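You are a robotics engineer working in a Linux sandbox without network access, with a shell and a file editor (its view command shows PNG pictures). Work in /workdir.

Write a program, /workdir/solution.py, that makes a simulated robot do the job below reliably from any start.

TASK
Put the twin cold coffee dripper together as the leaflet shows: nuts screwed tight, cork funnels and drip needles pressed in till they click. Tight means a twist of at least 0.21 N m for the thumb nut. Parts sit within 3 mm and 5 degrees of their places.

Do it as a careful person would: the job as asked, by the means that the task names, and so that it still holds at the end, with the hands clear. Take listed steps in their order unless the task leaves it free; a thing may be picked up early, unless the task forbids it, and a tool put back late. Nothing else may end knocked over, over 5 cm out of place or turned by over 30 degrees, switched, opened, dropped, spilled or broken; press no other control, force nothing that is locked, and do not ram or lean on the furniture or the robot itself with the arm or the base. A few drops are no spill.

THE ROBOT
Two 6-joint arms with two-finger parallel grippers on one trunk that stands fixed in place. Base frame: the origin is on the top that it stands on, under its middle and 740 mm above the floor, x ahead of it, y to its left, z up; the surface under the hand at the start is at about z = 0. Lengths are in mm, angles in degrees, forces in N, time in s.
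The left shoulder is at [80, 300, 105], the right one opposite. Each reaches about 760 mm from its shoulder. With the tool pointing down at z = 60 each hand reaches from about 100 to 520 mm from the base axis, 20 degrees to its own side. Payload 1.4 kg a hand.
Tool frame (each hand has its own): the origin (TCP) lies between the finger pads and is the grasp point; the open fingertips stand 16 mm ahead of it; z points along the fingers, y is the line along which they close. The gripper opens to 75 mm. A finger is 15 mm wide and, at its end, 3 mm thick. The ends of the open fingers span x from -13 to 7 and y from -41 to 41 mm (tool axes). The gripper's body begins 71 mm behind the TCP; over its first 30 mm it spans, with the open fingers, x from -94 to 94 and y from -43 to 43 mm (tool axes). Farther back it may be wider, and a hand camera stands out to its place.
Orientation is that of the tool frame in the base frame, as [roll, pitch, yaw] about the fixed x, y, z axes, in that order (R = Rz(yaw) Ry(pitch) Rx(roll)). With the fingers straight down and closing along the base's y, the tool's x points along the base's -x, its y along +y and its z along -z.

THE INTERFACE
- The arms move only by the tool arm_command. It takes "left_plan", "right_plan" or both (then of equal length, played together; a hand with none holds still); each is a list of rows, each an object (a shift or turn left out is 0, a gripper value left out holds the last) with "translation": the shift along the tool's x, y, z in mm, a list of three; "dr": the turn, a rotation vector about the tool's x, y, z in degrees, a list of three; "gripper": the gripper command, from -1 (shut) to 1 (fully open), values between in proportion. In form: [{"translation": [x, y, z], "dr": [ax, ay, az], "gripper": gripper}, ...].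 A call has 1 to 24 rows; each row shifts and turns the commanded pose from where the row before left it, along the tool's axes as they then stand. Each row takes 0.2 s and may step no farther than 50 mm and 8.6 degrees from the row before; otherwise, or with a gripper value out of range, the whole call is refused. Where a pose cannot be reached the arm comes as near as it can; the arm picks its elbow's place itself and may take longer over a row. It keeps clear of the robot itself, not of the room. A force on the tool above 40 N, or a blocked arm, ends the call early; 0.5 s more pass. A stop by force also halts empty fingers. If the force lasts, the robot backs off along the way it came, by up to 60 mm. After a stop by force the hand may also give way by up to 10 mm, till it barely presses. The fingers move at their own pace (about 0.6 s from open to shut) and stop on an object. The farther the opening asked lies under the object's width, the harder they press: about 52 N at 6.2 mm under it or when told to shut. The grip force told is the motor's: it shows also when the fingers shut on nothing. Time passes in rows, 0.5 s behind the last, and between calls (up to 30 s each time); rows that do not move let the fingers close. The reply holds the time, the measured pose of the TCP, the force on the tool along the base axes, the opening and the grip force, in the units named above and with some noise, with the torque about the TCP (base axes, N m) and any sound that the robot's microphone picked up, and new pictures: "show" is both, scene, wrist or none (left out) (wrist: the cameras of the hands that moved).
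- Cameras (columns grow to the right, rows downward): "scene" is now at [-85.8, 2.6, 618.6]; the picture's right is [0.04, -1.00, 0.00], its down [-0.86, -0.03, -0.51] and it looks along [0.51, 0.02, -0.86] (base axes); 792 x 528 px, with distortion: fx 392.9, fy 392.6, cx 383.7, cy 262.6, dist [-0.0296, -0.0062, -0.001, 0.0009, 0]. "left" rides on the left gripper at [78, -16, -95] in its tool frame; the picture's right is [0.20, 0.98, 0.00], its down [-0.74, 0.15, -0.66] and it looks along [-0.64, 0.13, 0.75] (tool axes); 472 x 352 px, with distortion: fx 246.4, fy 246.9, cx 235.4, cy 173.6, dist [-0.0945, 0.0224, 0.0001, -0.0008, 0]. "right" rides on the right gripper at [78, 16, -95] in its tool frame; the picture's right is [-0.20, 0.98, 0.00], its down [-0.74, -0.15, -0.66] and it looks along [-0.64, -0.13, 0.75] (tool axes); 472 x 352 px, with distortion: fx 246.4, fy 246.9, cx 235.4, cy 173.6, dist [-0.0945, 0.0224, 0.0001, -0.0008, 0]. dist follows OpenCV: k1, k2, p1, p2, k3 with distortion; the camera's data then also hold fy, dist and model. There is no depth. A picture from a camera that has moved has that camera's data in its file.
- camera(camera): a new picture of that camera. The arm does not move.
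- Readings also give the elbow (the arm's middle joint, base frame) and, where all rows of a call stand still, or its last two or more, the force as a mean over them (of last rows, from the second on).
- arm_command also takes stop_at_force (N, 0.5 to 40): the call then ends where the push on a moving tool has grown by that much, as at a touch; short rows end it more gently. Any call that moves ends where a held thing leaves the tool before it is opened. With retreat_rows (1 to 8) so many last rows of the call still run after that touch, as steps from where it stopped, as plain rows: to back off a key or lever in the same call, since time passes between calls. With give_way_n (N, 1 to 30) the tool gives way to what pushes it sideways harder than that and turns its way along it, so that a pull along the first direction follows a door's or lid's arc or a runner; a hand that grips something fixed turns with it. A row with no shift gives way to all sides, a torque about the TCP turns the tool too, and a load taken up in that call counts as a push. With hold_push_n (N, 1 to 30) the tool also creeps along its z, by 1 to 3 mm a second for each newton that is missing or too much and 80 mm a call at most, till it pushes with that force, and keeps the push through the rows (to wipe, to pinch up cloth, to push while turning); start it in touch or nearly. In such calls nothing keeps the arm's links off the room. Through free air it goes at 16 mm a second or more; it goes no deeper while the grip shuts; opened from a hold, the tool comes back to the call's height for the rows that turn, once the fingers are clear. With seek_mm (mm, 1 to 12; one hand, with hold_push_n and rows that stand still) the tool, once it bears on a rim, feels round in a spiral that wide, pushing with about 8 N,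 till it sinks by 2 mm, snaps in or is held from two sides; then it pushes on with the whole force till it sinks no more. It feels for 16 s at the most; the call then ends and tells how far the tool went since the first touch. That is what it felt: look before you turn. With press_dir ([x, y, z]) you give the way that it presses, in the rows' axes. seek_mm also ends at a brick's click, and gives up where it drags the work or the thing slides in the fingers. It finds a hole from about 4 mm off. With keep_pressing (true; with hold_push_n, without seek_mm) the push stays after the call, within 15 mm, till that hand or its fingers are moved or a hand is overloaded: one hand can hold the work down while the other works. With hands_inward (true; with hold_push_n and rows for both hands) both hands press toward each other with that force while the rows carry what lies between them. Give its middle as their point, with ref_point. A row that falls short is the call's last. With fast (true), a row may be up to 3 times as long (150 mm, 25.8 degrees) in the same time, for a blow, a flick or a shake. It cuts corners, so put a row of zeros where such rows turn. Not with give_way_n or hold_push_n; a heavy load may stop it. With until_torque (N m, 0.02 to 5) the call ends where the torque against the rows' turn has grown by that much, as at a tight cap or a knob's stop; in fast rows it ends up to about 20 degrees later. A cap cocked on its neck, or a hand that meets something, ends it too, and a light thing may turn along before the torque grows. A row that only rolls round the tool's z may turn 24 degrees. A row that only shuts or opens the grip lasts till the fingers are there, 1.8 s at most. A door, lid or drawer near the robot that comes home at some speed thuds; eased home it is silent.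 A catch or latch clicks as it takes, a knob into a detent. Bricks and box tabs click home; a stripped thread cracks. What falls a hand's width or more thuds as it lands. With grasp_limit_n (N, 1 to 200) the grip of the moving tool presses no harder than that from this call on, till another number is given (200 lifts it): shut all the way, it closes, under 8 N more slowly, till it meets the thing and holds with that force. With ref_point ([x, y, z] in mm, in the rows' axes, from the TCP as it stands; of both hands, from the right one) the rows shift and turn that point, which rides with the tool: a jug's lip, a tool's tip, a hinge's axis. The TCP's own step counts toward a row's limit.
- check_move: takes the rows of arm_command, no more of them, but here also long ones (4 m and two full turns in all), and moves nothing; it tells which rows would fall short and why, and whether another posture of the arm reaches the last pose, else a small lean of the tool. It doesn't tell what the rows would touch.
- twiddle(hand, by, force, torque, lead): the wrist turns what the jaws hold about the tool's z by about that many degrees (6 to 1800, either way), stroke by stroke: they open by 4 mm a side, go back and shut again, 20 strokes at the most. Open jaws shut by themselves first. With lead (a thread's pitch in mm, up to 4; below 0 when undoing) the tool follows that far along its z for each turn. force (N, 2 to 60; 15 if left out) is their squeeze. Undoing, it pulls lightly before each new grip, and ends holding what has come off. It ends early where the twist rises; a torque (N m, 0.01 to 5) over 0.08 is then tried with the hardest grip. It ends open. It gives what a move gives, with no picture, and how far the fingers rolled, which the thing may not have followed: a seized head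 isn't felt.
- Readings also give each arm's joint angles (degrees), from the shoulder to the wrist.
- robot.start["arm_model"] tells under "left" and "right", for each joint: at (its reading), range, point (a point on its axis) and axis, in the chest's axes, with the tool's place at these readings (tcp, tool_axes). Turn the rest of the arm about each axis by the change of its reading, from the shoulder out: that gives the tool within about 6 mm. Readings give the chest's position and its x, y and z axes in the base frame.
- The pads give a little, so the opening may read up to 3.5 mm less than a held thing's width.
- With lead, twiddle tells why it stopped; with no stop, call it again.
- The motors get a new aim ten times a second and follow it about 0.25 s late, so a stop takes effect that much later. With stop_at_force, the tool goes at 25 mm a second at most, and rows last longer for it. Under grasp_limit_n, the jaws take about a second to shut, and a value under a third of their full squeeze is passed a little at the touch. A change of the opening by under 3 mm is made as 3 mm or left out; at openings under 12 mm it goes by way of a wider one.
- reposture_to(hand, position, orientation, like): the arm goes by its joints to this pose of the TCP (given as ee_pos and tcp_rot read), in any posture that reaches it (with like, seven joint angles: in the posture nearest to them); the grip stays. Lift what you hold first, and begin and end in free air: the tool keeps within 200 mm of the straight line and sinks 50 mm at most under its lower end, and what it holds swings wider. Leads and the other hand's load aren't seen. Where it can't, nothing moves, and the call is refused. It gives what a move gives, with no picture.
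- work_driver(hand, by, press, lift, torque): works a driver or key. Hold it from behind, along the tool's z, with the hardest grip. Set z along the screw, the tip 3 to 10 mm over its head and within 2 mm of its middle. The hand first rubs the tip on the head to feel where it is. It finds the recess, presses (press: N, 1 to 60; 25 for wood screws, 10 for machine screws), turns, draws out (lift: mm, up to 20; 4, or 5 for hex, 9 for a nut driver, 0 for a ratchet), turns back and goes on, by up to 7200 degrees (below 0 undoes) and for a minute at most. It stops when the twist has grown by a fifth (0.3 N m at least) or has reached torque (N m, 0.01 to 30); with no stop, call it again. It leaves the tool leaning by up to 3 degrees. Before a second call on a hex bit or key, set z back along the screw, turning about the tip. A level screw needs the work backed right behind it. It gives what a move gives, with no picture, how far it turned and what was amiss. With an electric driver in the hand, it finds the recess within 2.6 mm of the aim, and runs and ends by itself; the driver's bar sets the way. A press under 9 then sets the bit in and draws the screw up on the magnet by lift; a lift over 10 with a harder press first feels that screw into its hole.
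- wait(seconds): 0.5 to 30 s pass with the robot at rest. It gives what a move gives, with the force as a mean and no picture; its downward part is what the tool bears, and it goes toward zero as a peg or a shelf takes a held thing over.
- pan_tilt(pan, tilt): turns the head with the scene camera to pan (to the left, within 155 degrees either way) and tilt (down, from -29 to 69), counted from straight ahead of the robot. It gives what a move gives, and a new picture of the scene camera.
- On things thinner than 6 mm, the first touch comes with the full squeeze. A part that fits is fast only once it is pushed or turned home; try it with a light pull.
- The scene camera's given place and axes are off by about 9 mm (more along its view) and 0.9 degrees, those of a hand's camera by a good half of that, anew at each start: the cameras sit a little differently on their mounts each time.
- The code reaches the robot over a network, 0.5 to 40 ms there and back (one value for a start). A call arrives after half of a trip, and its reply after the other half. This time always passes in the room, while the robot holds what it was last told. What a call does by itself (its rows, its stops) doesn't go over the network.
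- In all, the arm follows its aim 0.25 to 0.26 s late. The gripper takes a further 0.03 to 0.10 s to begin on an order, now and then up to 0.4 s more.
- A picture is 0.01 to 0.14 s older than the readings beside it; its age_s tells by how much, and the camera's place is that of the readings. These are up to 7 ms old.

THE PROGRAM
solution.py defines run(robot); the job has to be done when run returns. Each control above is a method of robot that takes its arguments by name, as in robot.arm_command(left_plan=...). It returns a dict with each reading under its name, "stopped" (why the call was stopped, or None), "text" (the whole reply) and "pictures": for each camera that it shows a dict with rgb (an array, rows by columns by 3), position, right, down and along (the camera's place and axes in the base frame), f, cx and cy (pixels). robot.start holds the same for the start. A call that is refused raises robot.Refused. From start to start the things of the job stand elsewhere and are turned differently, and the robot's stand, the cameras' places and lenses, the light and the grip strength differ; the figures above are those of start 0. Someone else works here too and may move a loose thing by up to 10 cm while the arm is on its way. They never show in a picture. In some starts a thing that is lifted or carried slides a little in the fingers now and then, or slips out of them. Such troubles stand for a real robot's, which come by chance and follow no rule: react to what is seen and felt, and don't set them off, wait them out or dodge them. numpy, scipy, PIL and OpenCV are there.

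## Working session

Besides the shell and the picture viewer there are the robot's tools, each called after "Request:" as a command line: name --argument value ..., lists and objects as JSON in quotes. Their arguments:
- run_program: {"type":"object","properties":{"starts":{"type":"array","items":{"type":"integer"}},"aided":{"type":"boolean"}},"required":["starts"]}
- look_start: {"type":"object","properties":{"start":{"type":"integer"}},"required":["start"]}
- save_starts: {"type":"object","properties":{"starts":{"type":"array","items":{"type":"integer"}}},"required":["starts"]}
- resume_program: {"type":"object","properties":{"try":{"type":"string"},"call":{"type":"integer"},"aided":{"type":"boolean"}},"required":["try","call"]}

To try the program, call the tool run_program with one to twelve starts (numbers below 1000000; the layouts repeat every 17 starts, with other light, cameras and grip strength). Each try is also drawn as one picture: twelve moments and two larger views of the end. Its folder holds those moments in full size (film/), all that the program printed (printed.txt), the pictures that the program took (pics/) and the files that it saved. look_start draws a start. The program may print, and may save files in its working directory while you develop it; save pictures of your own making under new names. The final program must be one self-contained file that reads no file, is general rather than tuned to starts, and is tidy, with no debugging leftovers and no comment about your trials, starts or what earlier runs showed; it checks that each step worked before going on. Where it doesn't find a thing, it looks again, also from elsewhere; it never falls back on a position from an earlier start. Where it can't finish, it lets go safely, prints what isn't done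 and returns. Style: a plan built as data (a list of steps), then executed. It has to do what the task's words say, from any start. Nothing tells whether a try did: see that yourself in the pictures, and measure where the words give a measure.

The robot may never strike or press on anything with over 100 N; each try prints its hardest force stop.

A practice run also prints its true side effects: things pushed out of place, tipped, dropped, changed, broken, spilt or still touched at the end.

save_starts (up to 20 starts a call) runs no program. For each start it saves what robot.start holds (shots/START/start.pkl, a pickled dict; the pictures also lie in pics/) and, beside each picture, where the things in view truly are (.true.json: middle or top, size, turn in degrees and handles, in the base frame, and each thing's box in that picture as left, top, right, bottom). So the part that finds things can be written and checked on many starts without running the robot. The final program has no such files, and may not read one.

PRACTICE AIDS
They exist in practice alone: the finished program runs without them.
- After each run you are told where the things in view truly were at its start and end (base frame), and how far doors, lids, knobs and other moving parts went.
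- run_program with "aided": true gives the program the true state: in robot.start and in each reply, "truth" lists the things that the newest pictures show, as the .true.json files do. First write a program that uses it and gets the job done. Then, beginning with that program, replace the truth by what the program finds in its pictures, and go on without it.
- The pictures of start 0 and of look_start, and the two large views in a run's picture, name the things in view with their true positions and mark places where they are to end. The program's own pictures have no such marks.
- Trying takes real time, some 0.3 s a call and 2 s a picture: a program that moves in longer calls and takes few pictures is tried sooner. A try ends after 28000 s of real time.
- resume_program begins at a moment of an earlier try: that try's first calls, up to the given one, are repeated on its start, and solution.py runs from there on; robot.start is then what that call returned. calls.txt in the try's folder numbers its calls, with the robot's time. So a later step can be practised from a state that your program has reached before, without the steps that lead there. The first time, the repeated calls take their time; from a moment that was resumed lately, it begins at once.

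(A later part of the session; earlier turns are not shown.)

```bash
cd /workdir; cat src/d_*.py
```

```text
# ---------------------------------------------------------------------------
# The arms
# ---------------------------------------------------------------------------
class Trouble(Exception):
    """A step did not go as planned."""


class DeadEnd(Trouble):
    """A step cannot be done, and trying it again would not help."""


FULL_OPENING = 75.0
JOINT_LEVER = np.radians([450, 450, 400, 260, 200, 100])  # mm that the hand moves for a degree
JOINT_FLEX = np.array([0, 0.06, 0.04, 0.7, 0.7, 0])  # degrees per N m that the motors do not see
TRAVEL_POSTURE = np.array([0.0, -30.0, 90.0, 78.0, 0.0, 0.0])

# The left hand's camera and fingers in its tool frame; the right hand is their mirror image.
CAMERA_MOUNT = shift(77.85, -16.15, -95.2)
CAMERA_MOUNT[:3, :3] = Rotation.from_matrix([[0.2028, -0.7388, -0.6426], [0.9792, 0.1535, 0.1326], [0, -0.6561, 0.7546]]).as_matrix()
FINGER_HULL = np.array([[5.5, 0, 16.5], [5.5, 3, 16.5], [5.7, 7.7, -12], [6, 25, -52], [6, 25, -74], [-60, 25, -64],
                        [-60, 3, -46], [-8.5, 3, 12.5], [-8.5, 0, 12.5], [-60, 0, -46], [-60, 0, -64], [6, 0, -64]])
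FINGER_OUTLINES = {
    -1: [[(5.4, -2.8, 16.15), (5.7, -7.65, -11.8), (5.85, -25.2, -54.2), (6.1, -25, -62.1), (-59.7, -24.8, -62.4)],
         [(5.4, -2.8, 16.15), (3.8, -0.3, 17.5), (-9.3, 0.3, 10.6), (-60, -3.1, -46.2)]],
    1: [[(4.5, 0.3, 15.85), (5.2, 3, 16.2), (5.5, 7.7, -11.5), (4.9, 23.8, -48.5), (3.5, 25.4, -73.85)],
        [(4.5, 0.3, 15.85), (-6.7, -0.4, 13.7), (-52.1, 2, -37.55)],
        [(6.7, -34.7, -64.4), (7.15, -22.8, -64.4)], [(-2.2, -35.5, -64.3), (-20, -35.3, -63.9)]],
}
LINK_BALLS = {
    1: [(0, 0, z, 46) for z in (0, 40, 80, 125, 170, 215, 264)],
    2: [(-40, 0, 40, 44)] + [(-60, 0, z, 36) for z in (85, 125, 165, 205)],
    3: [(0, 0, 0, 42), (0, 0, 40, 42)],
    5: [(0, 0, 0, 42), (0, 0, 40, 40)],
}
HAND_BALLS = [(x, y, -82, 21) for x in (-76, -44, -12) for y in (-26, 0, 26)]


def polyline(corners, spacing):
    return np.vstack([segment(a, b, spacing) for a, b in zip(corners, corners[1:])])


@dataclass(eq=False)
class Fingers:
    """The outline of a hand's own fingers, as a thing that edges can be fitted to."""
    lines: np.ndarray
    pose: np.ndarray
    foot = np.zeros(3)

    def edges(self, eye, spacing):
        return apply(self.pose, self.lines[:, :3]), self.lines[:, 3:] @ self.pose[:3, :3].T


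class Arm:
    """One arm: where its hand truly is, given what the motors read, and how to move it."""

    # Joint offsets, shift and tilt of the arm's foot, joint flex beyond the usual, shift of the hand.
    ERROR_SPREAD = np.array([0.5, 0.5, 0.5, 4, 4, 4, 8, 8, 5, 0.4, 0.4, 0.4, 0.04, 0.04, 0.3, 0.3, 3, 3, 3])

    def __init__(self, robot, name):
        self.robot, self.name, self.side = robot, name, SIDES[name]
        self.mount = np.diag([1.0, self.side, 1.0, 1.0]) @ CAMERA_MOUNT @ np.diag([self.side, 1.0, 1.0, 1.0])
        self.errors = np.zeros(len(self.ERROR_SPREAD))
        self.load = None
        self.hold = None  # how the load is held
        self.grip = None  # pose of the load in the tool frame
        self.bias = np.zeros(6)  # by how much the aim has to lead for the joints to arrive
        self.clicked = False
        self.shunned = []  # postures at which something went wrong
        self.read(robot.start)
        self.aim = self.joints

    # -- where the hand is --------------------------------------------------

    def read(self, reply):
        tool = shift(*reply[f"{self.name}_ee_pos"])
        tool[:3, :3] = Rotation.from_euler("xyz", reply[f"{self.name}_tcp_rot"], degrees=True).as_matrix()
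        self.joints = inverse_kinematics(tool, self.side, slack=np.inf)
        self.opening = reply[f"{self.name}_grip_width"]
        self.twist = reply[f"{self.name}_moment"][Z]
        self.reply = reply
        self.clicked |= "snap" in str(reply.get("heard"))
        if self.load:
            self.load.pose = self.tool() @ self.grip
        return reply

    def footing(self):
        return nudge(self.errors[6:12], np.array([LINKS[0][0, 3], self.side * ARM_SPACING, 0]))

    def camera(self, joints):
        return self.tool(joints) @ self.mount

    def misreading(self, joints):
        """By how much the joints truly stand beyond their readings."""
        return self.errors[:6] + (JOINT_FLEX + np.r_[0, self.errors[12:16], 0]) * weight_torques(joints)

    def links(self, joints):
        footing = self.footing()
        links = [footing @ pose for pose in link_poses(joints + self.misreading(joints), self.side)]
        return links[:6] + [links[6] @ shift(*self.errors[16:])]

    def tool(self, joints=None):
        return self.links(self.joints if joints is None else joints)[-1]

    def joints_for(self, tool):
        joints = inverse_kinematics(inv(self.footing()) @ tool @ shift(*-self.errors[16:]), self.side)
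        return joints - self.misreading(joints - self.misreading(joints))

    def margin(self, joints):
        """Degrees left to the nearest joint limit, also for the elbow as it truly stands: stretched, it spoils the readings."""
        elbow = inverse_kinematics(self.tool(joints), self.side)[..., 2]
        return np.minimum(joint_margin(joints), np.nan_to_num(elbow, nan=-99.0) - JOINT_RANGE[2, 0])

    def leaning_out(self, tools, angles, pivot):
        """Tool poses turned about a point of the tool, so that the fingers point further away from the arm's foot."""
        wrist = (tools @ inv(WRIST_TO_TCP))[..., :3, 3]
        outward = turn(Z, np.degrees(np.arctan2(wrist[..., 1] - self.side * ARM_SPACING, wrist[..., 0] - LINKS[0][0, 3])))
        about = tools @ shift(*pivot)
        about[..., :3, :3] = (outward @ turn(Y, -angles) @ inv(outward) @ about)[..., :3, :3]
        return about @ inv(shift(*pivot))

    def eased(self, tools, most, pivot):
        """Tool poses leaning out by as much as keeps the wrist off its stop."""
        excess = np.nan_to_num(self.joints_for(tools)[..., 3]) - (JOINT_RANGE[3, 1] - 3)
        return self.leaning_out(tools, np.clip(excess, 0, most), pivot)

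    def jacobian(self, joints, point):
        """For a degree of each joint, the shift (mm) of a point of the tool and the tool's turn (degrees)."""
        *links, tool = self.links(joints)
        axes = np.stack([link[..., :3, axis] for link, axis in zip(links, JOINT_AXES)], -2)
        levers = np.stack([(tool @ shift(*point) - link)[..., :3, 3] for link in links], -2)
        return np.concatenate([np.radians(np.cross(axes, levers)), axes], -1)

    def give(self, joints, point):
        """By how much the joints' aim has to lead for a point of the tool to press down with one newton."""
        return -np.degrees(self.jacobian(joints, point)[..., 2]) * (1 / JOINT_STIFFNESS + JOINT_FLEX / 1000)

    def softness(self, joints, point):
        """By how many mm the TCP's aim leads for each newton with which a point of the tool presses down."""
        return norm((self.give(joints, point)[..., None] * self.jacobian(joints, np.zeros(3))[..., :3]).sum(-2), axis=-1)

    def finger_points(self, corners, sign, opening):
        return (np.asarray(corners, float) + [0, sign * opening / 2, 0]) * [1, self.side, 1]

    def body_balls(self):
        """Balls (x, y, z, radius) that cover the whole arm as it stands."""
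        links, hand = self.links(self.joints), self.hand_balls(self.opening)
        parts = [(links[link], np.array(balls, float)) for link, balls in LINK_BALLS.items()] + [(links[6], hand[hand[:, 3] > 0])]
        parts.append((links[6], np.array([(x, y, z, 30) for x, z in ((-5, -8), (-20, -45)) for y in (-35, 35)], float)))
        parts.append((links[0], np.array([(0, 0, 25, 44), (8, 0, 65, 48)], float)))
        return np.vstack([np.c_[apply(pose, balls[:, :3]), balls[:, 3]] for pose, balls in parts])

    def hand_balls(self, opening):
        """Balls (x, y, z, radius) in the tool frame that cover the gripper and its camera."""
        outline = np.vstack([FINGER_HULL, polyline([*FINGER_HULL, FINGER_HULL[0]], 7)[:, :3]])
        fingers = np.vstack([self.finger_points(outline * [1, sign, 1], sign, opening) for sign in (1, -1)])
        stalk = np.linspace(self.mount[:3, 3], [0, 0, -110], 5)
        return np.vstack([np.c_[fingers, np.zeros(len(fingers))], HAND_BALLS, np.c_[stalk, [16, 9, 9, 9, 9]]])

    # -- pictures -------------------------------------------------------------

    def view(self, reply=None):
        """The hand camera's picture, from the given reply or newly taken, with the fingers masked."""
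        reply = reply or self.robot.camera(camera=self.name)
        view = View(reply["pictures"][self.name], self)
        view.pose = self.mount
        for sign in (1, -1):
            view.mask_hull(self.finger_points(FINGER_HULL * [1, sign, 1], sign, self.opening), 2)
        view.mask_hull(np.array([(x, y, z) for x in (-70, 7) for y in (-60, 60) for z in (-70, -74)], float), 3)
        view.screen = (shift(x=-8) @ self.mount)[X]
        view.reading, view.pose = self.joints, self.camera(self.joints)
        return view

    def find_camera_mount(self, reply):
        """Fit the camera's place on the hand to the outline of the open fingers; tells whether that worked."""
        lines = np.vstack([polyline(self.finger_points(corners, sign, self.opening), 2.0)
                           for sign, outlines in FINGER_OUTLINES.items() for corners in outlines])
        view, fingers = View(reply["pictures"][self.name]), Fingers(lines, np.eye(4))
        view.pose = self.mount
        align([view], [fingers], [], self.mount, [5, 5, 5, 0.4, 0.4, 0.4], (4, 3, 2, 2, 1.5, 1.5), search=True)
        found = view.agreement(fingers, [])[0] > 0.75
        if found:
            self.mount = inv(fingers.pose) @ self.mount
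        return found

    # -- moving ---------------------------------------------------------------

    def follow(self, waypoints, opening=None, rest=1, pace=1.0, **options):
        """Send the joints' aim through the waypoints. Returns the last reply."""
        aims = [self.aim]
        for waypoint in within_range(waypoints):
            start, count = aims[-1], 1
            while not fits_rows(link_poses(np.linspace(start, waypoint, count + 1), self.side)[-1], pace):
                count += 1 + count // 8
            aims += list(np.linspace(start, waypoint, count + 1)[1:])
        return self.send(aims[1:] + [aims[-1]] * rest, {} if opening is None else {0: opening}, **options)

    def send(self, aims, openings, show="none", **options):
        """Send one row for each aim of the joints; openings maps the number of a row to the opening asked from there on."""
        aims = within_range(aims)
        poses = link_poses(np.array([self.aim, *aims]), self.side)[-1]
        steps = inv(poses[:-1]) @ poses[1:]
        rows = [{"translation": step[:3, 3].tolist(), "dr": spin.tolist()} for step, spin in zip(steps, rotation_vector(steps))]
        for number, opening in openings.items():
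            rows[number]["gripper"] = float(np.clip(2 * opening / FULL_OPENING - 1, -1, 1))
        for first in range(0, len(rows), 24):
            last = min(first + 24, len(rows))
            reply = self.command(rows[first:last], show=show if last == len(rows) else "none", **options)
            self.aim = aims[last - 1]
        return reply

    def command(self, rows, **options):
        try:
            reply = self.read(self.robot.arm_command(**{f"{self.name}_plan": rows}, **options))
        except self.robot.Refused as refusal:
            raise Trouble(f"the {self.name} arm refused to move: {refusal}") from refusal
        if "out of reach" in reply["text"]:
            self.shunned.append(self.joints)
            raise Trouble(f"the {self.name} arm fell short")
        if reply["stopped"]:
            raise Trouble(f"the {self.name} arm was {reply['stopped']}")
        return reply

    def resync(self, joints=None):
        """Give the arm an absolute aim, which rows alone cannot."""
        joints = self.joints if joints is None else joints
        pose = link_poses(joints, self.side)[-1]
        angles = Rotation.from_matrix(pose[:3, :3]).as_euler("xyz", degrees=True)
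        try:
            self.read(self.robot.reposture_to(hand=self.name, position=pose[:3, 3].tolist(), orientation=angles.tolist(),
                                              like=self.reply[f"{self.name}_joint angles"]))
            self.aim = joints
        except self.robot.Refused:
            self.aim = self.joints

    def glide(self, tools, rest=0, **options):
        """Move through nearby tool poses, one row each."""
        joints = self.joints_for(np.array(tools))
        if joint_margin(joints).min() < -3:
            raise Trouble(f"the {self.name} arm does not reach there")
        return self.follow(joints + self.bias, rest=rest, **options)

    def learn_bias(self, tool, gain):
        self.bias = np.clip(self.bias + gain * (self.joints_for(tool) - self.joints), -3, 3)

    def settle(self, tool, tolerance=1.5):
        """Creep up on a tool pose in free air."""
        for most in (22, 9, 9):  # at first the joints' friction alone may hold the hand up
            error = self.tool()[:3, 3] - tool[:3, 3]
            DEV("settle", error, self.reply[f"{self.name}_contact_force"])
            if norm(error / [1, 1, 1.5]) < tolerance:
                return
            if error[2] > most:
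                self.shunned.append(self.joints)
                raise Trouble(f"the {self.name} hand has come down on something")
            self.learn_bias(tool, 0.8)
            self.glide([tool])


class Head:
    """The scene camera on its mast."""

    ERROR_SPREAD = np.array([6, 6, 8, 0.5, 0.5, 0.5])  # shift and tilt of the camera on its mount

    def __init__(self, robot, arms):
        self.robot, self.arms = robot, arms
        self.errors = np.zeros(6)

    def camera(self, told):
        return told @ nudge(self.errors)

    def view(self, reply):
        view = View(reply["pictures"]["scene"], self)
        view.pose = self.camera(view.reading)
        for arm in self.arms:
            view.mask_balls(arm.body_balls() + [0, 0, 0, 8])
        return view

    def look(self, pan, tilt=55.0):
        return self.view(self.robot.pan_tilt(pan=float(np.clip(pan, -80, 80)), tilt=tilt))


def within_range(joints):
    return np.clip(joints, JOINT_RANGE[:, 0] + 0.3, JOINT_RANGE[:, 1] - 0.3)


def fits_rows(poses, pace):
    steps = inv(poses[:-1]) @ poses[1:]
    return norm(steps[:, :3, 3], axis=1).max() <= 45 * pace and norm(rotation_vector(steps), axis=1).max() <= 8 * pace


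# ---------------------------------------------------------------------------
# Keeping clear of things
# ---------------------------------------------------------------------------
ROBOT_BODY = [Thing("mast", standing(-40, 0), Shape([Round(52, 0, 700)]))] + [
    Thing("arm foot", standing(60, side * ARM_SPACING), Shape([Round(50, 0, 130), Block(36, 100, 0, 6)])) for side in (1, -1)]
KEEP_OUT = [Thing("mast", standing(-20, 0), Shape([Round(60, 0, 700)]))] + [  # the body as the robot guards it
    Thing("arm foot", standing(66, side * ARM_SPACING), Shape([Round(56, 0, 110), Block(40, 115, 0, 55)])) for side in (1, -1)]
PARKED = {side: np.array([135.0 * side, 20.0, 55.0, 75.0, 0.0, 0.0]) for side in (1, -1)}
PARKED_ARMS = {side: Thing("upper arm", link_poses(PARKED[side], side)[1], Shape([Round(48, 0, 290)])) for side in (1, -1)}
SELF_GAP = 12.0  # the robot refuses to come nearer than this to its own upper arm
CLOSE_BONUS = 8.0
THINGS, BODY, CLUTTER, HAND_HEIGHT, LOAD_HEIGHT = range(5)  # the gaps that a Clearance tells
TRAVEL_ROOM = np.array([28.0, 22.0, 28.0, 112.0, 112.0])  # high enough to pass over any loose part


def gaps(points, radii, obstacles):
    """For each of a stack of point sets, the smallest gap to the obstacles, up to 60 mm."""
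    gap = np.full(len(points), 60.0)
    for thing in obstacles:
        near = thing.near(points, 60 + radii)
        if near.any():
            distance = np.full(near.shape, np.inf)
            distance[near] = thing.distance(points[near])
            gap = np.minimum(gap, (distance - radii).min(1))
    return gap


class Clearance:
    """Tells how far an arm in given postures, with what it carries, stays from everything else.

    The hand is meant to come close to the things in `close`, so its gaps to those count for more.
    The cargo, given as points in the tool frame, is not checked against its mates.
    """

    def __init__(self, arm, obstacles, clutter, opening, cargo=None, close=(), mates=()):
        self.arm, self.clutter, self.close, self.mates = arm, [clutter], list(close), mates
        self.obstacles = [thing for thing in obstacles if thing not in close and thing is not arm.load] + clutter.furniture
        self.hand, self.cargo = arm.hand_balls(opening), cargo

    def __call__(self, joints):
        flat = np.reshape(joints, (-1, 6))
        usable = joint_margin(flat) > -1
        found = np.full((len(flat), len(TRAVEL_ROOM)), -999.0)
        if usable.any():
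            found[usable] = self.smallest_gaps(self.arm.links(flat[usable]))
        for posture in self.arm.shunned:
            found[:, BODY] = np.fmin(found[:, BODY], travel(flat, posture) / 2 - 15)
        return found.reshape(np.shape(joints)[:-1] + found.shape[1:])

    def smallest_gaps(self, links):
        def carried(*parts):
            points = [balls[:, :3] @ links[link][:, :3, :3].transpose(0, 2, 1) + links[link][:, None, :3, 3] for link, balls in parts]
            return np.concatenate(points, 1), np.concatenate([balls[:, 3] for link, balls in parts])

        def lowest(points, radii):
            return (points[..., 2] - radii).min(1)

        limbs = [(link, np.array(balls, float)) for link, balls in LINK_BALLS.items()]
        held = [] if self.cargo is None else [(6, np.c_[self.cargo, np.zeros(len(self.cargo))])]
        arm, hand, front = carried((1, limbs[0][1][2:]), *limbs[1:]), carried((6, self.hand)), carried((6, self.hand), *held)
        things = [gaps(*hand, self.obstacles), gaps(*hand, self.close) + CLOSE_BONUS, gaps(*arm, self.obstacles + self.close)]
        if held:
            things.append(gaps(*carried(*held), [thing for thing in self.obstacles + self.close if thing not in self.mates]))
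        along, offset = links[1][:, None, :3, 2], front[0] - links[1][:, None, :3, 3]
        beside = offset - along * np.clip((offset * along).sum(-1, keepdims=True), 0, LINKS[2][2, 3])
        body = KEEP_OUT + [PARKED_ARMS[-self.arm.side]]
        own = [(norm(beside, axis=-1) - front[1]).min(1) - LINK_BALLS[1][0][3] - SELF_GAP,
               gaps(*front, body), gaps(*carried(*limbs[1:]), body), gaps(*arm, KEEP_OUT[:1])]
        return np.c_[np.min(things, 0), np.min(own, 0), np.minimum(gaps(*front, self.clutter), gaps(*arm, self.clutter)),
                     np.minimum(lowest(*hand), lowest(*carried(*limbs[1:]))), lowest(*front)]


def travel(a, b):
    return norm((np.asarray(a) - b) * JOINT_LEVER, axis=-1)


def find_route(start, goal, clearance, room=TRAVEL_ROOM):
    """Waypoints from one posture to another that keep room around the arm, less near both ends."""
    start_gaps, goal_gaps = clearance(np.array([start, goal])) - 1.5

    def roomy(path):
        near_ends = np.minimum(start_gaps + 0.12 * travel(path, start)[:, None], goal_gaps + 0.12 * travel(path, goal)[:, None])
        return (clearance(path) >= np.minimum(room, near_ends)).all()

    def free(a, b):
        path = np.linspace(a, b, int(travel(a, b) / 14) + 3)
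        return all(roomy(path[k::3]) for k in range(3))

    if free(start, goal):
        return [goal]
    random = np.random.default_rng(0)
    raised = [np.r_[end[0], TRAVEL_POSTURE[1:]] for end in (start, goal)]
    vias = [end + share * (high - end) for share in (0.25, 0.5, 1.0) for end, high in zip((start, goal), raised)]
    vias[4:4] = [(start + goal) / 2 + share * ((raised[0] + raised[1]) - (start + goal)) / 2 for share in (0.3, 0.6)]
    trees = [[[start]], [[goal]]]
    for attempt in range(250):
        if attempt < len(vias):
            via = vias[attempt]
        else:
            ends = random.permutation([start, goal, *raised])
            via = ends[0] + random.uniform(0, 0.7) * (ends[1] - ends[0]) + random.normal(0, [12, 10, 10, 12, 10, 15])
        if not roomy(via[None]):
            continue
        branches = []
        for tree in trees:
            nearest = sorted(tree, key=lambda branch: travel(branch[-1], via) + 40 * len(branch))[:3]
            branch = next((branch for branch in nearest if free(branch[-1], via)), None)
            if branch:
                tree.append(branch + [via])
                branches.append(branch)
        if len(branches) == 2:
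            return (branches[0] + [via] + branches[1][::-1])[1:]
    if room[THINGS] > 15:
        return find_route(start, goal, clearance, room - 9)
    raise Trouble("there is no free way for the arm")
```

```bash
cd /workdir; cat src/j_*.py | head -330
```

```text
# ---------------------------------------------------------------------------
# Handling the parts
# ---------------------------------------------------------------------------
HOVER = 10.0  # height over a rim from which the hand looks before it goes in
PRESSING_FORCES = (19, 19, 19, 19, 22, 22, 22, 26, 26, 26, 30, 30)  # N, one after the other
PRELOAD = 12.0  # N with which a press begins
PRELOAD_LEAD = 66.0  # by which the aim may lead for that; the robot stops an arm that trails by much more
THREAD_TURNS, THREAD_PITCH = 6.0, 1.0
TIGHT_TWIST = 0.30  # N m; safely over what is asked, and under that at which the fingers slip
LEAST_TWIST = 0.25  # as the mean of many readings, where the fingers do slip


def spiral(count):
    """Offsets along and across the camera's view that cover ever more ground around the middle."""
    return [np.sqrt(k) * np.array([1.4 * np.cos(2.4 * k), 0.8 * np.sin(2.4 * k), 0]) for k in range(count)]


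def looks_seated(thing, off):
    """Whether a part that seems to be off its place by a shift and a turn may still be in it; it cannot be too low."""
    return norm(off[:2]) < 5 and off[2] < 3.5 and norm(off[3:5]) < (3.5 if thing.shape.height > 50 else 6)


class Job(Workplace):
    """The steps of the plan."""

    def __init__(self, robot):
        super().__init__(robot)
        self.way_out = []  # postures that lead back up from where the hand has gone down
        self.turned = {}  # degrees by which each nut has been screwed down
        self.slides = []  # a part for each time that it has seemed to slide
        self.fastened = set()  # the parts that have clicked or are tight

    # -- places ---------------------------------------------------------------

    def seat_pose(self, step):
        return self.world.seat(*step.key)

    def beside(self, step):
        return [thing for (kind, place), thing in self.world.fitted.items() if kind in SEATS[step.kind].beside and place * step.place >= 0]

    def seat_berth(self, step):
        seat, world = SEATS[step.kind], self.world
        assembly = [world.base, *world.fitted.values()]
        obstacles = [thing for thing in world.things if thing.kind != step.kind or thing in assembly]
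        return Berth(step.kind, HOLDS[step.kind], raised(self.seat_pose(step), seat.stop), seat.rims[0] + HOVER - seat.stop,
                     obstacles, world.clutter, self.beside(step), assembly)

    def sources(self, kind):
        """Berths of the parts that are still to be fitted; of one alone, if that is astray."""
        world, berths = self.world, []
        loose = [thing for thing in world.of_kind(kind) if thing not in world.fitted.values()]
        for thing in [thing for thing in loose if world.astray(thing)][:1] or loose:
            hold = HOLDS[kind] if thing.upright else HOLDS.get(f"lying {kind}", HOLDS[kind])
            surface = apply(thing.pose, thing.shape.surface)
            touching = [other for other in world.things if other is not thing and other.distance(surface).min() < 3]
            lift = max(hold.lift, (SEATS[kind].rims[0] + HOVER) * world.on_base(thing))
            berths.append(Berth(kind, hold, thing.pose, lift, world.things, world.clutter, [thing] + touching))
        return berths

    def free_spots(self, kind, hold, lying=False):
        """Berths where a part can be left on the bare table, the roomiest first; the shelf goes back on its rest."""
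        world = self.world
        obstacles = [thing for thing in world.things if thing is not self.arm.load]
        if lying:
            stances = [resting(kind, tilt, yaw) for tilt in FALLEN_TILTS.get(kind, ())[:1] for yaw in range(0, 360, 45)]
        else:
            stances = [turn(Z, yaw_of(world.base.pose) + yaw) for yaw in {"leg": (0, 90), "needle": (), "shelf": ()}.get(kind, (0,))]
            for rest in world.of_kind("shelf rest") if kind == "shelf" else ():
                yield Berth(kind, hold, raised(rest.pose, rest.shape.height), hold.lift, obstacles, world.clutter, [rest], [rest])
        places = np.array([(x, y, 0) for x in range(140, 500, 20) for y in range(-600, 601, 20)], float)
        room = np.min([thing.distance(places + 10 * UP) for thing in obstacles + ROBOT_BODY + [world.clutter]], 0)
        room[~world.near_base(places, 380)] = 0
        while room.max() > 50:
            place = places[room.argmax()]
            room[norm(places - place, axis=1) < 50] = 0
            for stance in stances:
                yield Berth(kind, hold, shift(*place) @ stance, hold.lift, obstacles, world.clutter, mates=[])

    # -- going down to a berth and back up --------------------------------------

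    def descend(self, way):
        """From the top of a way up to where it becomes straight, and a picture from there."""
        self.way_out = way
        return self.arm.view(self.arm.follow(way[:-SLANT_STEPS - 2:-1], rest=2, show="wrist"))

    def leave(self):
        """Back up to the height for travelling, and a picture from there."""
        arm, way = self.arm, self.way_out
        self.way_out = []
        nearest = norm(arm.tool(way)[:, :3, 3] - arm.tool()[:3, 3], axis=1).argmin()
        return arm.view(arm.follow(way[min(nearest + 1, len(way) - 1):] + arm.bias, rest=2, show="wrist"))

    def steer(self, poses, **options):
        """Move the load through nearby poses."""
        return self.arm.glide(self.holding(np.array(poses)), **options)

    def holding(self, poses):
        arm = self.arm
        return arm.eased(poses @ inv(arm.grip), arm.hold.cant, arm.grip[:3, 3])

    def height_over(self, goal):
        return self.arm.load.foot[2] - goal[2, 3]

    # -- taking -----------------------------------------------------------------

    def fetch(self, step):
        """Take up a part in such a way that it can be brought to its place."""
        for attempt in range(10):
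            if not self.world.searched or not self.sources(step.kind):
                self.search()
            sources, seat = self.sources(step.kind), self.seat_berth(step)
            if not sources:
                raise DeadEnd(f"no {step.kind} is to be found")
            carry = self.next_carry(sources, seat)
            if self.take(carry, look_around=attempt < 3):
                if carry.target is seat:
                    return
                self.set_down(carry.target)
        raise Trouble(f"the {step.kind} is not where it seemed to be")

    def next_carry(self, sources, seat):
        """The way to bring a part to its seat or, if it lies awkwardly, to a handier spot first."""
        kind, hold, thing = seat.kind, sources[0].hold, sources[0].close[0]
        direct = Carry(NO_MERIT) if self.world.astray(thing) and kind != "needle" else best_carry(sources, seat, self.arms)
        if direct.merit > GOOD_MERIT:
            return direct
        options = [replace(direct, merit=direct.merit + 15)] if direct.arm else []
        for lying in (False,) if thing.upright else (False, True):
            for spot in self.free_spots(kind, hold, lying):
                carry = best_carry(sources, spot, self.arms, staging=True)
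                if carry.arm:
                    erecting = lying and kind != "needle"
                    goal = replace(spot, pose=standing(*spot.pose[:2, 3])) if erecting else seat
                    onward = best_carry([spot.as_source()], goal, self.arms, staging=erecting)
                    if onward.arm:
                        options.append(replace(carry, merit=min(carry.merit, onward.merit - 10) - 25 * lying))
                if any(option.merit > GOOD_MERIT + 15 - 2 * len(options) - 25 * lying for option in options):
                    return max(options, key=lambda option: option.merit)
        if not options:
            raise Trouble(f"neither hand can get at the {kind}")
        return max(options, key=lambda option: option.merit)

    def take(self, carry, look_around):
        """Take up a part; tells whether things were as expected, and it did."""
        self.use(carry.arm)
        arm, world, source = self.arm, self.world, carry.source
        thing, hold = source.close[0], source.hold
        DEV("take", thing.kind, thing.foot, arm.name, carry.merit, 180 - tilt_of(carry.grasp), heading_of(thing.pose @ carry.grasp), "to", carry.target.pose[:3, 3], tilt_of(carry.target.pose))
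        views = [self.go_and_look(source.way_up(arm, carry.grasp)[-1], hold.opening)]
        near = [other for other in world.things if other.kind in LOOSE_KINDS and other not in world.fitted.values()
                and other is not thing and look_around and norm(other.foot - thing.foot) < 200 and views[0].steepness(other.foot) > 0.5]
        as_known = world.review(views[0], [thing] + near)
        DEV("view", "approach", views[0], [thing] + near, world.things)
        if as_known:
            views.append(self.descend(replace(source, pose=thing.pose).way_up(arm, carry.grasp)))
            as_known = world.review(views[1], [thing])
            if not as_known:
                DEV("view", "look", views[1], [thing], world.things)
                views.append(self.leave())
        if not as_known:
            world.find_missing(views[-1])
            if thing not in world.things:
                arm.shunned.append(views[0].reading)
            return False
        pose = pinpoint(views, thing, world.things)
        DEV("view", "look", views[1], [Thing(thing.kind, pose)], [other for other in world.things if other is not thing])
        DEV("truth", arm, Thing(thing.kind, pose))
        self.way_out = replace(source, pose=pose).way_up(arm, carry.grasp)
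        tool = pose @ carry.grasp
        heights = np.linspace(source.lift, 1, int(source.lift / 10) + 2)[1:]
        arm.glide(arm.eased(np.array([raised(tool, height) for height in heights]), hold.cant, hold.pads))
        arm.settle(tool)
        self.close_on(source)
        slip = difference(inv(arm.tool()) @ pose, inv(carry.grasp), hold.pads)
        arm.load, arm.hold, arm.grip = thing, hold, nudge(slip * [1, 0, 1, 0, 1, 0], hold.pads) @ inv(carry.grasp)
        DEV("gripped", arm.opening, slip)
        if thing.kind == "shelf" and not world.of_kind("shelf rest"):
            world.things.append(Thing("shelf rest", pose @ shift(z=-FIXTURES["shelf"][0])))
        self.check_load(self.leave(), carry.target)
        return True

    def check_load(self, view, target):
        """Make sure that the part is still between the fingers, and that it has not slid on its way to a seat."""
        arm, thing = self.arm, self.arm.load
        if abs(arm.opening - arm.hold.width) > 5:
            raise Trouble(f"the {thing.kind} has left the fingers")
        others = [other for other in self.world.things if other is not thing]
        slid, proof = find_slide(view, thing, arm.tool() @ shift(*arm.hold.pads), opaque(others))
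        DEV("truth", arm, thing)
        DEV("view", "inhand", view, [slid if proof > arm.hold.proof else thing], others)
        if proof > arm.hold.proof * (1 + 0.6 * self.slides.count(thing)):  # a misleading glint would show again each time
            DEV("SLID", slid.foot - thing.foot, proof)
            self.slides.append(thing)
            thing.pose, arm.grip = slid.pose, inv(arm.tool()) @ slid.pose
            if self.world.base in target.mates and thing.kind != "needle":
                raise Trouble(f"the {thing.kind} has slid in the fingers")

    # -- putting ----------------------------------------------------------------

    def bring(self, berth):
        """Carry the load to just above a berth. Returns its turn there, and a picture."""
        arm = self.arm
        merit, grasp = berth.best(arm, inv(arm.grip))
        DEV("bring", merit, heading_of(berth.pose @ grasp))
        if merit < NO_MERIT:
            raise Trouble(f"the {berth.kind} cannot be brought there as it is held")
        spin = grasp @ arm.grip
        self.check_load(self.go_and_look(berth.way_up(arm, grasp)[-1]), berth)
        view = self.descend(berth.way_up(arm, spin @ inv(arm.grip)))
        self.check_load(view, berth)
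        return spin, view

    def set_down(self, spot):
        """Lower the load on a free spot till it comes no further, and leave it there."""
        goal = spot.pose @ self.bring(spot)[0]
        self.poise(raised(goal, 12), 2.0)
        for depth in range(-5, -36, -6):
            if not self.lower(goal, depth, depth + 3.5, 0):
                break
        self.let_go(shift(*(self.arm.load.foot - goal[:3, 3])[:2]) @ goal)
        self.leave()

    def put_aside(self, stances=(False, True)):
        """Set the load down on the best of the free spots, if there is any; lying only if it has to be."""
        arm = self.arm
        for lying in stances:
            spots = list(self.free_spots(arm.load.kind, arm.hold, lying))
            merits = [spot.best(arm, inv(arm.grip))[0] - 0.02 * norm(spot.pose[:3, 3] - arm.load.foot) for spot in spots]
            if max(merits, default=NO_MERIT) > NO_MERIT:
                return self.set_down(spots[np.argmax(merits)])

    def let_go(self, pose):
        thing, self.arm.load = self.arm.load, None
        thing.pose = pose
        self.release(self.arm.hold.opening)

    def release(self, opening):
        """Take the strain off the arm, then open the fingers."""
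        self.arm.follow([self.arm.joints], rest=0)
        self.arm.follow([self.arm.aim], opening=opening, rest=3)

    def poise(self, pose, tolerance=0.9):
        """Bring the load to rest at a pose, always coming from above so that the joints' friction acts alike."""
        arm = self.arm
        for _ in range(5):
            self.steer([raised(pose, height) for height in (5.5, 5.5, 2.5, 0)])
            error = arm.load.foot - pose[:3, 3]
            good = norm(error[:2]) < tolerance and abs(error[2]) < 3.5
            DEV("poise", error)
            if norm(error) > 20:
                raise Trouble(f"the {arm.load.kind} has met something")
            arm.learn_bias(self.holding(pose), 0.3 if good else 0.7)
            if good:
                return

    def lower(self, goal, end, enough, shove):
        """Lower the load to a height over a pose, with a push if it sticks; tells whether it came down far enough."""
        arm, start = self.arm, self.height_over(goal)
        if start > end + 2:
            self.steer([raised(goal, height) for height in np.linspace(start, end, int((start - end) / 4) + 2)[1:]])
        if shove and self.height_over(goal) > enough:
            DEV("shove", shove, self.height_over(goal))
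            joints = arm.joints_for(self.holding(raised(goal, end + 2)))
            arm.follow([joints + arm.bias + shove * arm.give(joints, arm.grip[:3, 3])], rest=0)
        DEV("lower", difference(arm.load.pose, goal, arm.load.foot), end, enough)
        return self.height_over(goal) < enough

    def pass_rim(self, goal, rim, end, shove, allowance):
        """Try to bring the load past a rim and on down to a height; tells whether it went in, allowing for an error in its height."""
        self.poise(raised(goal, rim + 5))
        if rim - end > 6:
            if not self.lower(goal, rim - 6, rim - 3.5 + allowance, shove):
                return False
            goal = shift(*(self.arm.load.foot - goal[:3, 3]) * [0.5, 0.5, 0]) @ goal
        return self.lower(goal, end - 2, end + min(3, 0.4 * rim) + allowance, shove)

    def rise(self, goal, height):
        """Bring the load back up to a height over a pose, and take a picture from there."""
        heights = np.linspace(self.height_over(goal), height, int(abs(height - self.height_over(goal)) / 8) + 2)
        return self.arm.view(self.steer([raised(goal, height) for height in heights], rest=1, show="wrist"))

    def fit(self, step):
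        """Put a part in its place."""
        seat = SEATS[step.kind]
        if step.key in self.world.fitted:
            return
        if not self.arm.load:
            self.fetch(step)
        arm, thing, berth = self.arm, self.arm.load, self.seat_berth(step)
        spin, view = self.bring(berth)
        arm.clicked = False
        for rim, end in zip(seat.rims, [rim + HOVER for rim in seat.rims[1:]] + [seat.stop]):
            for number, offset in enumerate(spiral(seat.pecks)):
                goal = self.seat_for_arm(step, view) @ spin
                DEV("goal", offset, difference(goal, self.seat_pose(step) @ spin, goal[:3, 3]))
                goal = shift(*apply(turn(Z, heading_of(arm.tool())), offset + [seat.lead, 0, 0])) @ goal
                if self.pass_rim(goal, rim, end, seat.shove, min(0.6 * number, 1.5) * (rim < 8)):
                    break
                view = self.rise(goal, rim + HOVER)
                self.check_load(view, berth)
            else:
                raise Trouble(f"the {step.kind} does not go in")
            if end > seat.stop:
                view = arm.view()
                self.check_load(view, berth)
        self.world.fitted[step.key] = thing
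        self.turned[thing] = 0.0
        if arm.clicked:
            self.fastened.add(thing)
        self.let_go(raised(self.seat_pose(step), seat.rest * (not arm.clicked)) @ spin)
        if not self.seems_seated(self.leave(), step):
            self.inspect(step)

    def seat_for_arm(self, step, view):
        """A seat in terms of the arm. The shelf hides its own, so it is taken to be off as much as the place where the shelf lay."""
        if step.kind == "shelf":
            rest = self.world.of_kind("shelf rest")[0]
            error = inv(self.world.surveyed["shelf"]) @ raised(rest.pose, rest.shape.height)
            if norm(error[:3, 3]) < 8 and abs(yaw_of(error)) < 1:
                return self.seat_pose(step) @ error
        return Sighting(self.world, view, step).seat()

    def seems_seated(self, view, step):
        """Whether one picture leaves no doubt that a part sits in its place."""
        world = self.world
        thing = world.fitted.pop(step.key)
        sighting = Sighting(world, view, step)
        world.fitted[step.key] = thing
```

```bash
cd /workdir; cat src/j_*.py | tail -n +330; cat src/z_*.py
```

```text
        world.fitted[step.key] = thing
        expected = sighting.seat() @ inv(self.seat_pose(step)) @ thing.pose
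        view, others = view.suited_to(thing.kind), [seen for other, seen in sighting.copies.items() if other is not thing]
        seated, astray = thing.close_up(expected), thing.close_up(expected)
        align([view], [seated], others, expected, [1.5, 1.5, 1.5, 0.7, 0.7, 0], search=True)
        off = align([view], [astray], others, expected, [3, 3, 4, 4, 4, 0], search=True)
        match, rival = view.bears_out(seated, others), view.bears_out(astray, others)
        DEV("VERIFY", str(step), off, match, rival)
        DEV("view", "verify", view, [astray], others)
        DEV("truth", self.arm, thing)
        return match > 0.5 * sure(thing.kind) and (rival < 1.15 * match + 0.03 or looks_seated(thing, off))

    def inspect(self, step):
        """Make sure from two sides that a part sits in its place; if it does not, it counts as a loose part again."""
        world, thing = self.world, self.world.fitted[step.key]
        seen, credit = self.examine(thing)
        DEV("INSPECT", difference(seen.pose, thing.pose, thing.middle))
        if credit > 0.6 * BORNE_OUT and looks_seated(thing, difference(seen.pose, thing.pose, thing.middle)):
            return
        del world.fitted[step.key]
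        self.fastened.discard(thing)
        if credit < BORNE_OUT:
            world.lose(thing)
            raise Trouble(f"the {thing.kind} is not in its place")
        thing.pose = seen.pose
        raise Trouble(f"the {thing.kind} sits askew")

    # -- fastening --------------------------------------------------------------

    def fastening_berth(self, step):
        world, thing, seat = self.world, self.world.fitted[step.key], SEATS[step.kind]
        return Berth(step.kind, HOLDS[seat.handle or step.kind], standing(*thing.foot, yaw_of(world.base.pose)), 18,
                     world.things, world.clutter, [thing] + self.beside(step), force=seat.force)

    def approach(self, step, berth, arm, grasp):
        """Bring the hand down to a part that is in its place; returns its berth as the camera sees it."""
        self.use(arm)
        way = berth.way_up(arm, grasp)
        self.go(way[-1], berth.hold.opening)
        seen = Sighting(self.world, self.descend(way), step).seat()
        berth = replace(berth, pose=seen @ inv(self.seat_pose(step)) @ berth.pose)
        self.way_out = berth.way_up(arm, grasp)
        arm.glide([raised(berth.pose, height) @ grasp for height in (10, 5, 1)])
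        arm.settle(berth.pose @ grasp)
        return berth

    def close_on(self, berth):
        arm = self.arm
        arm.follow([arm.aim], opening=0, rest=4)
        if abs(arm.opening - berth.hold.width) > 4:
            arm.shunned.append(arm.joints)
            raise Trouble(f"the fingers did not close on the {berth.kind}")

    def press(self, step):
        """Press a part in till it clicks."""
        self.fit(step)
        thing = self.world.fitted[step.key]
        if thing in self.fastened:
            return
        berth = self.fastening_berth(step)
        hold, carry = berth.hold, best_carry([berth], berth, self.arms)
        if carry.arm is None:
            raise Trouble(f"neither hand can press the {step.kind}")
        carry.arm.clicked = False
        self.approach(step, berth, carry.arm, carry.grasp)
        if hold.width < hold.opening:
            self.close_on(berth)
        arm, start = self.arm, self.arm.joints
        with suppress(Trouble):  # under this strain the arm may count as blocked; the click alone tells
            self.bear_down(hold.pads)
        if arm.clicked:
            self.fastened.add(thing)
            thing.pose = self.seat_pose(step)
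        arm.resync(arm.joints_for(raised(arm.tool(start), -3.5)))
        self.release(hold.opening)
        self.leave()
        if thing not in self.fastened:
            arm.shunned.append(start)
            raise Trouble(f"the {step.kind} did not click")

    def bear_down(self, point):
        """Press straight down with a point of the tool, ever harder, till something clicks."""
        arm, start = self.arm, self.arm.joints
        give, preload = arm.give(start, point), min(PRELOAD, PRELOAD_LEAD / arm.softness(start, point))
        DEV("softness", arm.name, arm.softness(start, point), 180 - tilt_of(arm.tool()), heading_of(arm.tool()))
        arm.follow([start + share * preload * give for share in (0.5, 0.5, 1)], rest=0)
        way, spin = (give @ arm.jacobian(start, point)).reshape(2, 3) @ link_poses(arm.aim, arm.side)[-1][:3, :3]
        for force in PRESSING_FORCES:
            if not arm.clicked:
                arm.command([{"dr": spin.tolist()}] * 2, hold_push_n=force, press_dir=(way / norm(way)).tolist())
                DEV("press", force, apply(arm.tool(), point) - apply(arm.tool(start), point))

    def best_stroke(self, berth):
        """The arm and the grasp for the longest clockwise stroke about a nut, and its length."""
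        turns, options = np.arange(350, -1, -10.0), []
        for rank, arm in enumerate(self.arms):
            for lean in HOLDS["nut"].leans:
                grasps = turn(Z, turns) @ HOLDS["nut"].grasp(lean)
                merits = berth.merits(arm, grasps)
                for steps in range(4, 15):
                    worst = np.min([np.roll(merits, -k) for k in range(steps + 1)], 0)
                    options.append((4 * steps + worst.max() - 6 * rank - 0.3 * abs(lean - 22), arm, grasps[worst.argmax()], 10.0 * steps))
        merit, arm, grasp, stroke = max(options, key=lambda option: option[0])
        if merit < NO_MERIT:
            raise Trouble("neither hand can turn the nut")
        DEV("stroke", arm.name, merit, 180 - tilt_of(grasp), heading_of(grasp), stroke)
        return arm, grasp, stroke

    def tighten(self, step):
        """Screw a nut down stroke by stroke, till the wrist feels that it is tight."""
        self.fit(step)
        nut, hold, berth = self.world.fitted[step.key], HOLDS["nut"], self.fastening_berth(step)
        if nut in self.fastened:
            return
        arm, grasp, stroke = self.best_stroke(berth)
        berth = self.approach(step, berth, arm, grasp)
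        seat = raised(berth.pose, -self.nut_height(nut))

        def swing(start, end, pace, opening, pause, rest):
            """Set the fingers, wait so many rows for them, and turn the hand about the nut."""
            angles = np.linspace(start, end, int(np.ceil(abs(end - start) / pace)) + 1)[1:]
            aims = arm.joints_for(raised(seat, self.nut_height(nut) - 0.5) @ turn(Z, -angles) @ grasp) + arm.bias
            arm.send([arm.aim] * pause + [*aims] + [aims[-1]] * rest, {0: opening}, fast=True)

        idle, twists, angle = [0.055], [0.0], 0.0  # idle: the twists that the joints' friction alone shows
        limit = max(self.turned[nut], 360 * THREAD_TURNS) + 400
        while nut not in self.fastened and self.turned[nut] < limit:
            if angle > stroke - 5:
                swing(angle, 0, 23, hold.opening - 6, 2, 1)
                angle = 0.0
            free = 360 * THREAD_TURNS - 120 - self.turned[nut]
            by = min(stroke - angle, free if free > 24 else 24 if twists[-1] < 0.07 else 9 if twists[-1] < 0.18 else 5)
            swing(angle, angle + by, 17, 0, 0 if angle else 3, 2)
            angle, self.turned[nut] = angle + by, self.turned[nut] + by
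            nut.pose = raised(self.seat_pose(step), self.nut_height(nut))
            if abs(arm.opening - hold.width) > 4:
                raise Trouble("the fingers lost the nut")
            if free > 24:
                idle.append(arm.twist)
            twists.append(arm.twist - np.median(idle))
            DEV("twist", self.turned[nut], twists[-1], arm.aim - arm.joints, arm.reply[f"{arm.name}_moment"], arm.opening)
            if twists[-1] > TIGHT_TWIST or np.mean(twists[-8:]) > LEAST_TWIST:
                self.fastened.add(nut)
        self.way_out = replace(berth, pose=seat).way_up(arm, turn(Z, -angle) @ grasp)
        arm.follow([arm.aim], opening=hold.opening, rest=3)
        self.leave()
        if nut not in self.fastened:
            raise Trouble("the nut does not get tight")

    def nut_height(self, nut):
        return THREAD_PITCH * max(0.0, THREAD_TURNS - self.turned[nut] / 360)

    # -- when things go wrong -----------------------------------------------------

    def recover(self):
        """Relax the arm and bring it up into free air, with whatever it still holds."""
        arm = self.arm
        arm.resync()
        if arm.load and abs(arm.opening - arm.hold.width) > 5:
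            self.world.lose(arm.load)
            arm.load = None
        if not arm.load:
            arm.follow([arm.aim], opening=min(FULL_OPENING, max(arm.opening + 16, 34)), rest=3)
        if len(self.way_out):
            self.leave()

    def start_afresh(self, step):
        """After trouble, set down what is held so as to take it anew, or see whether the step's part is still in its place."""
        self.recover()
        if self.arm.load:
            self.put_aside(stances=(False,) if self.seat_berth(step).best(self.arm, inv(self.arm.grip))[0] > NO_MERIT else (False, True))
        elif step.key in self.world.fitted:
            with suppress(Trouble):
                self.inspect(step)

    def attempt(self, step, tries=8):
        for number in range(1, tries + 1):
            try:
                if number > 1:
                    self.start_afresh(step)
                DEV("step", self, step)
                return getattr(self, step.action)(step)
            except Exception as trouble:
                DEV("TROUBLE", str(step), trouble, *[] if isinstance(trouble, Trouble) else ["CRASH", traceback.format_exc()])
                if number == tries or isinstance(trouble, DeadEnd):
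                    raise

    def withdraw(self):
        """Put down what is still in the hand, and get the hands clear."""
        for _ in range(3):
            with suppress(Trouble):
                self.recover()
                if self.arm.load:
                    self.put_aside()
                return self.park()


def run(robot):
    job, plan = Job(robot), build_plan()
    try:
        job.survey()
        while plan:
            job.attempt(plan[0])
            plan.pop(0)
    except Exception as trouble:
        print(f"Stopped, because {trouble}. Not done: {', '.join(map(str, plan))}.")
    if job.world.clutter:
        job.withdraw()
```

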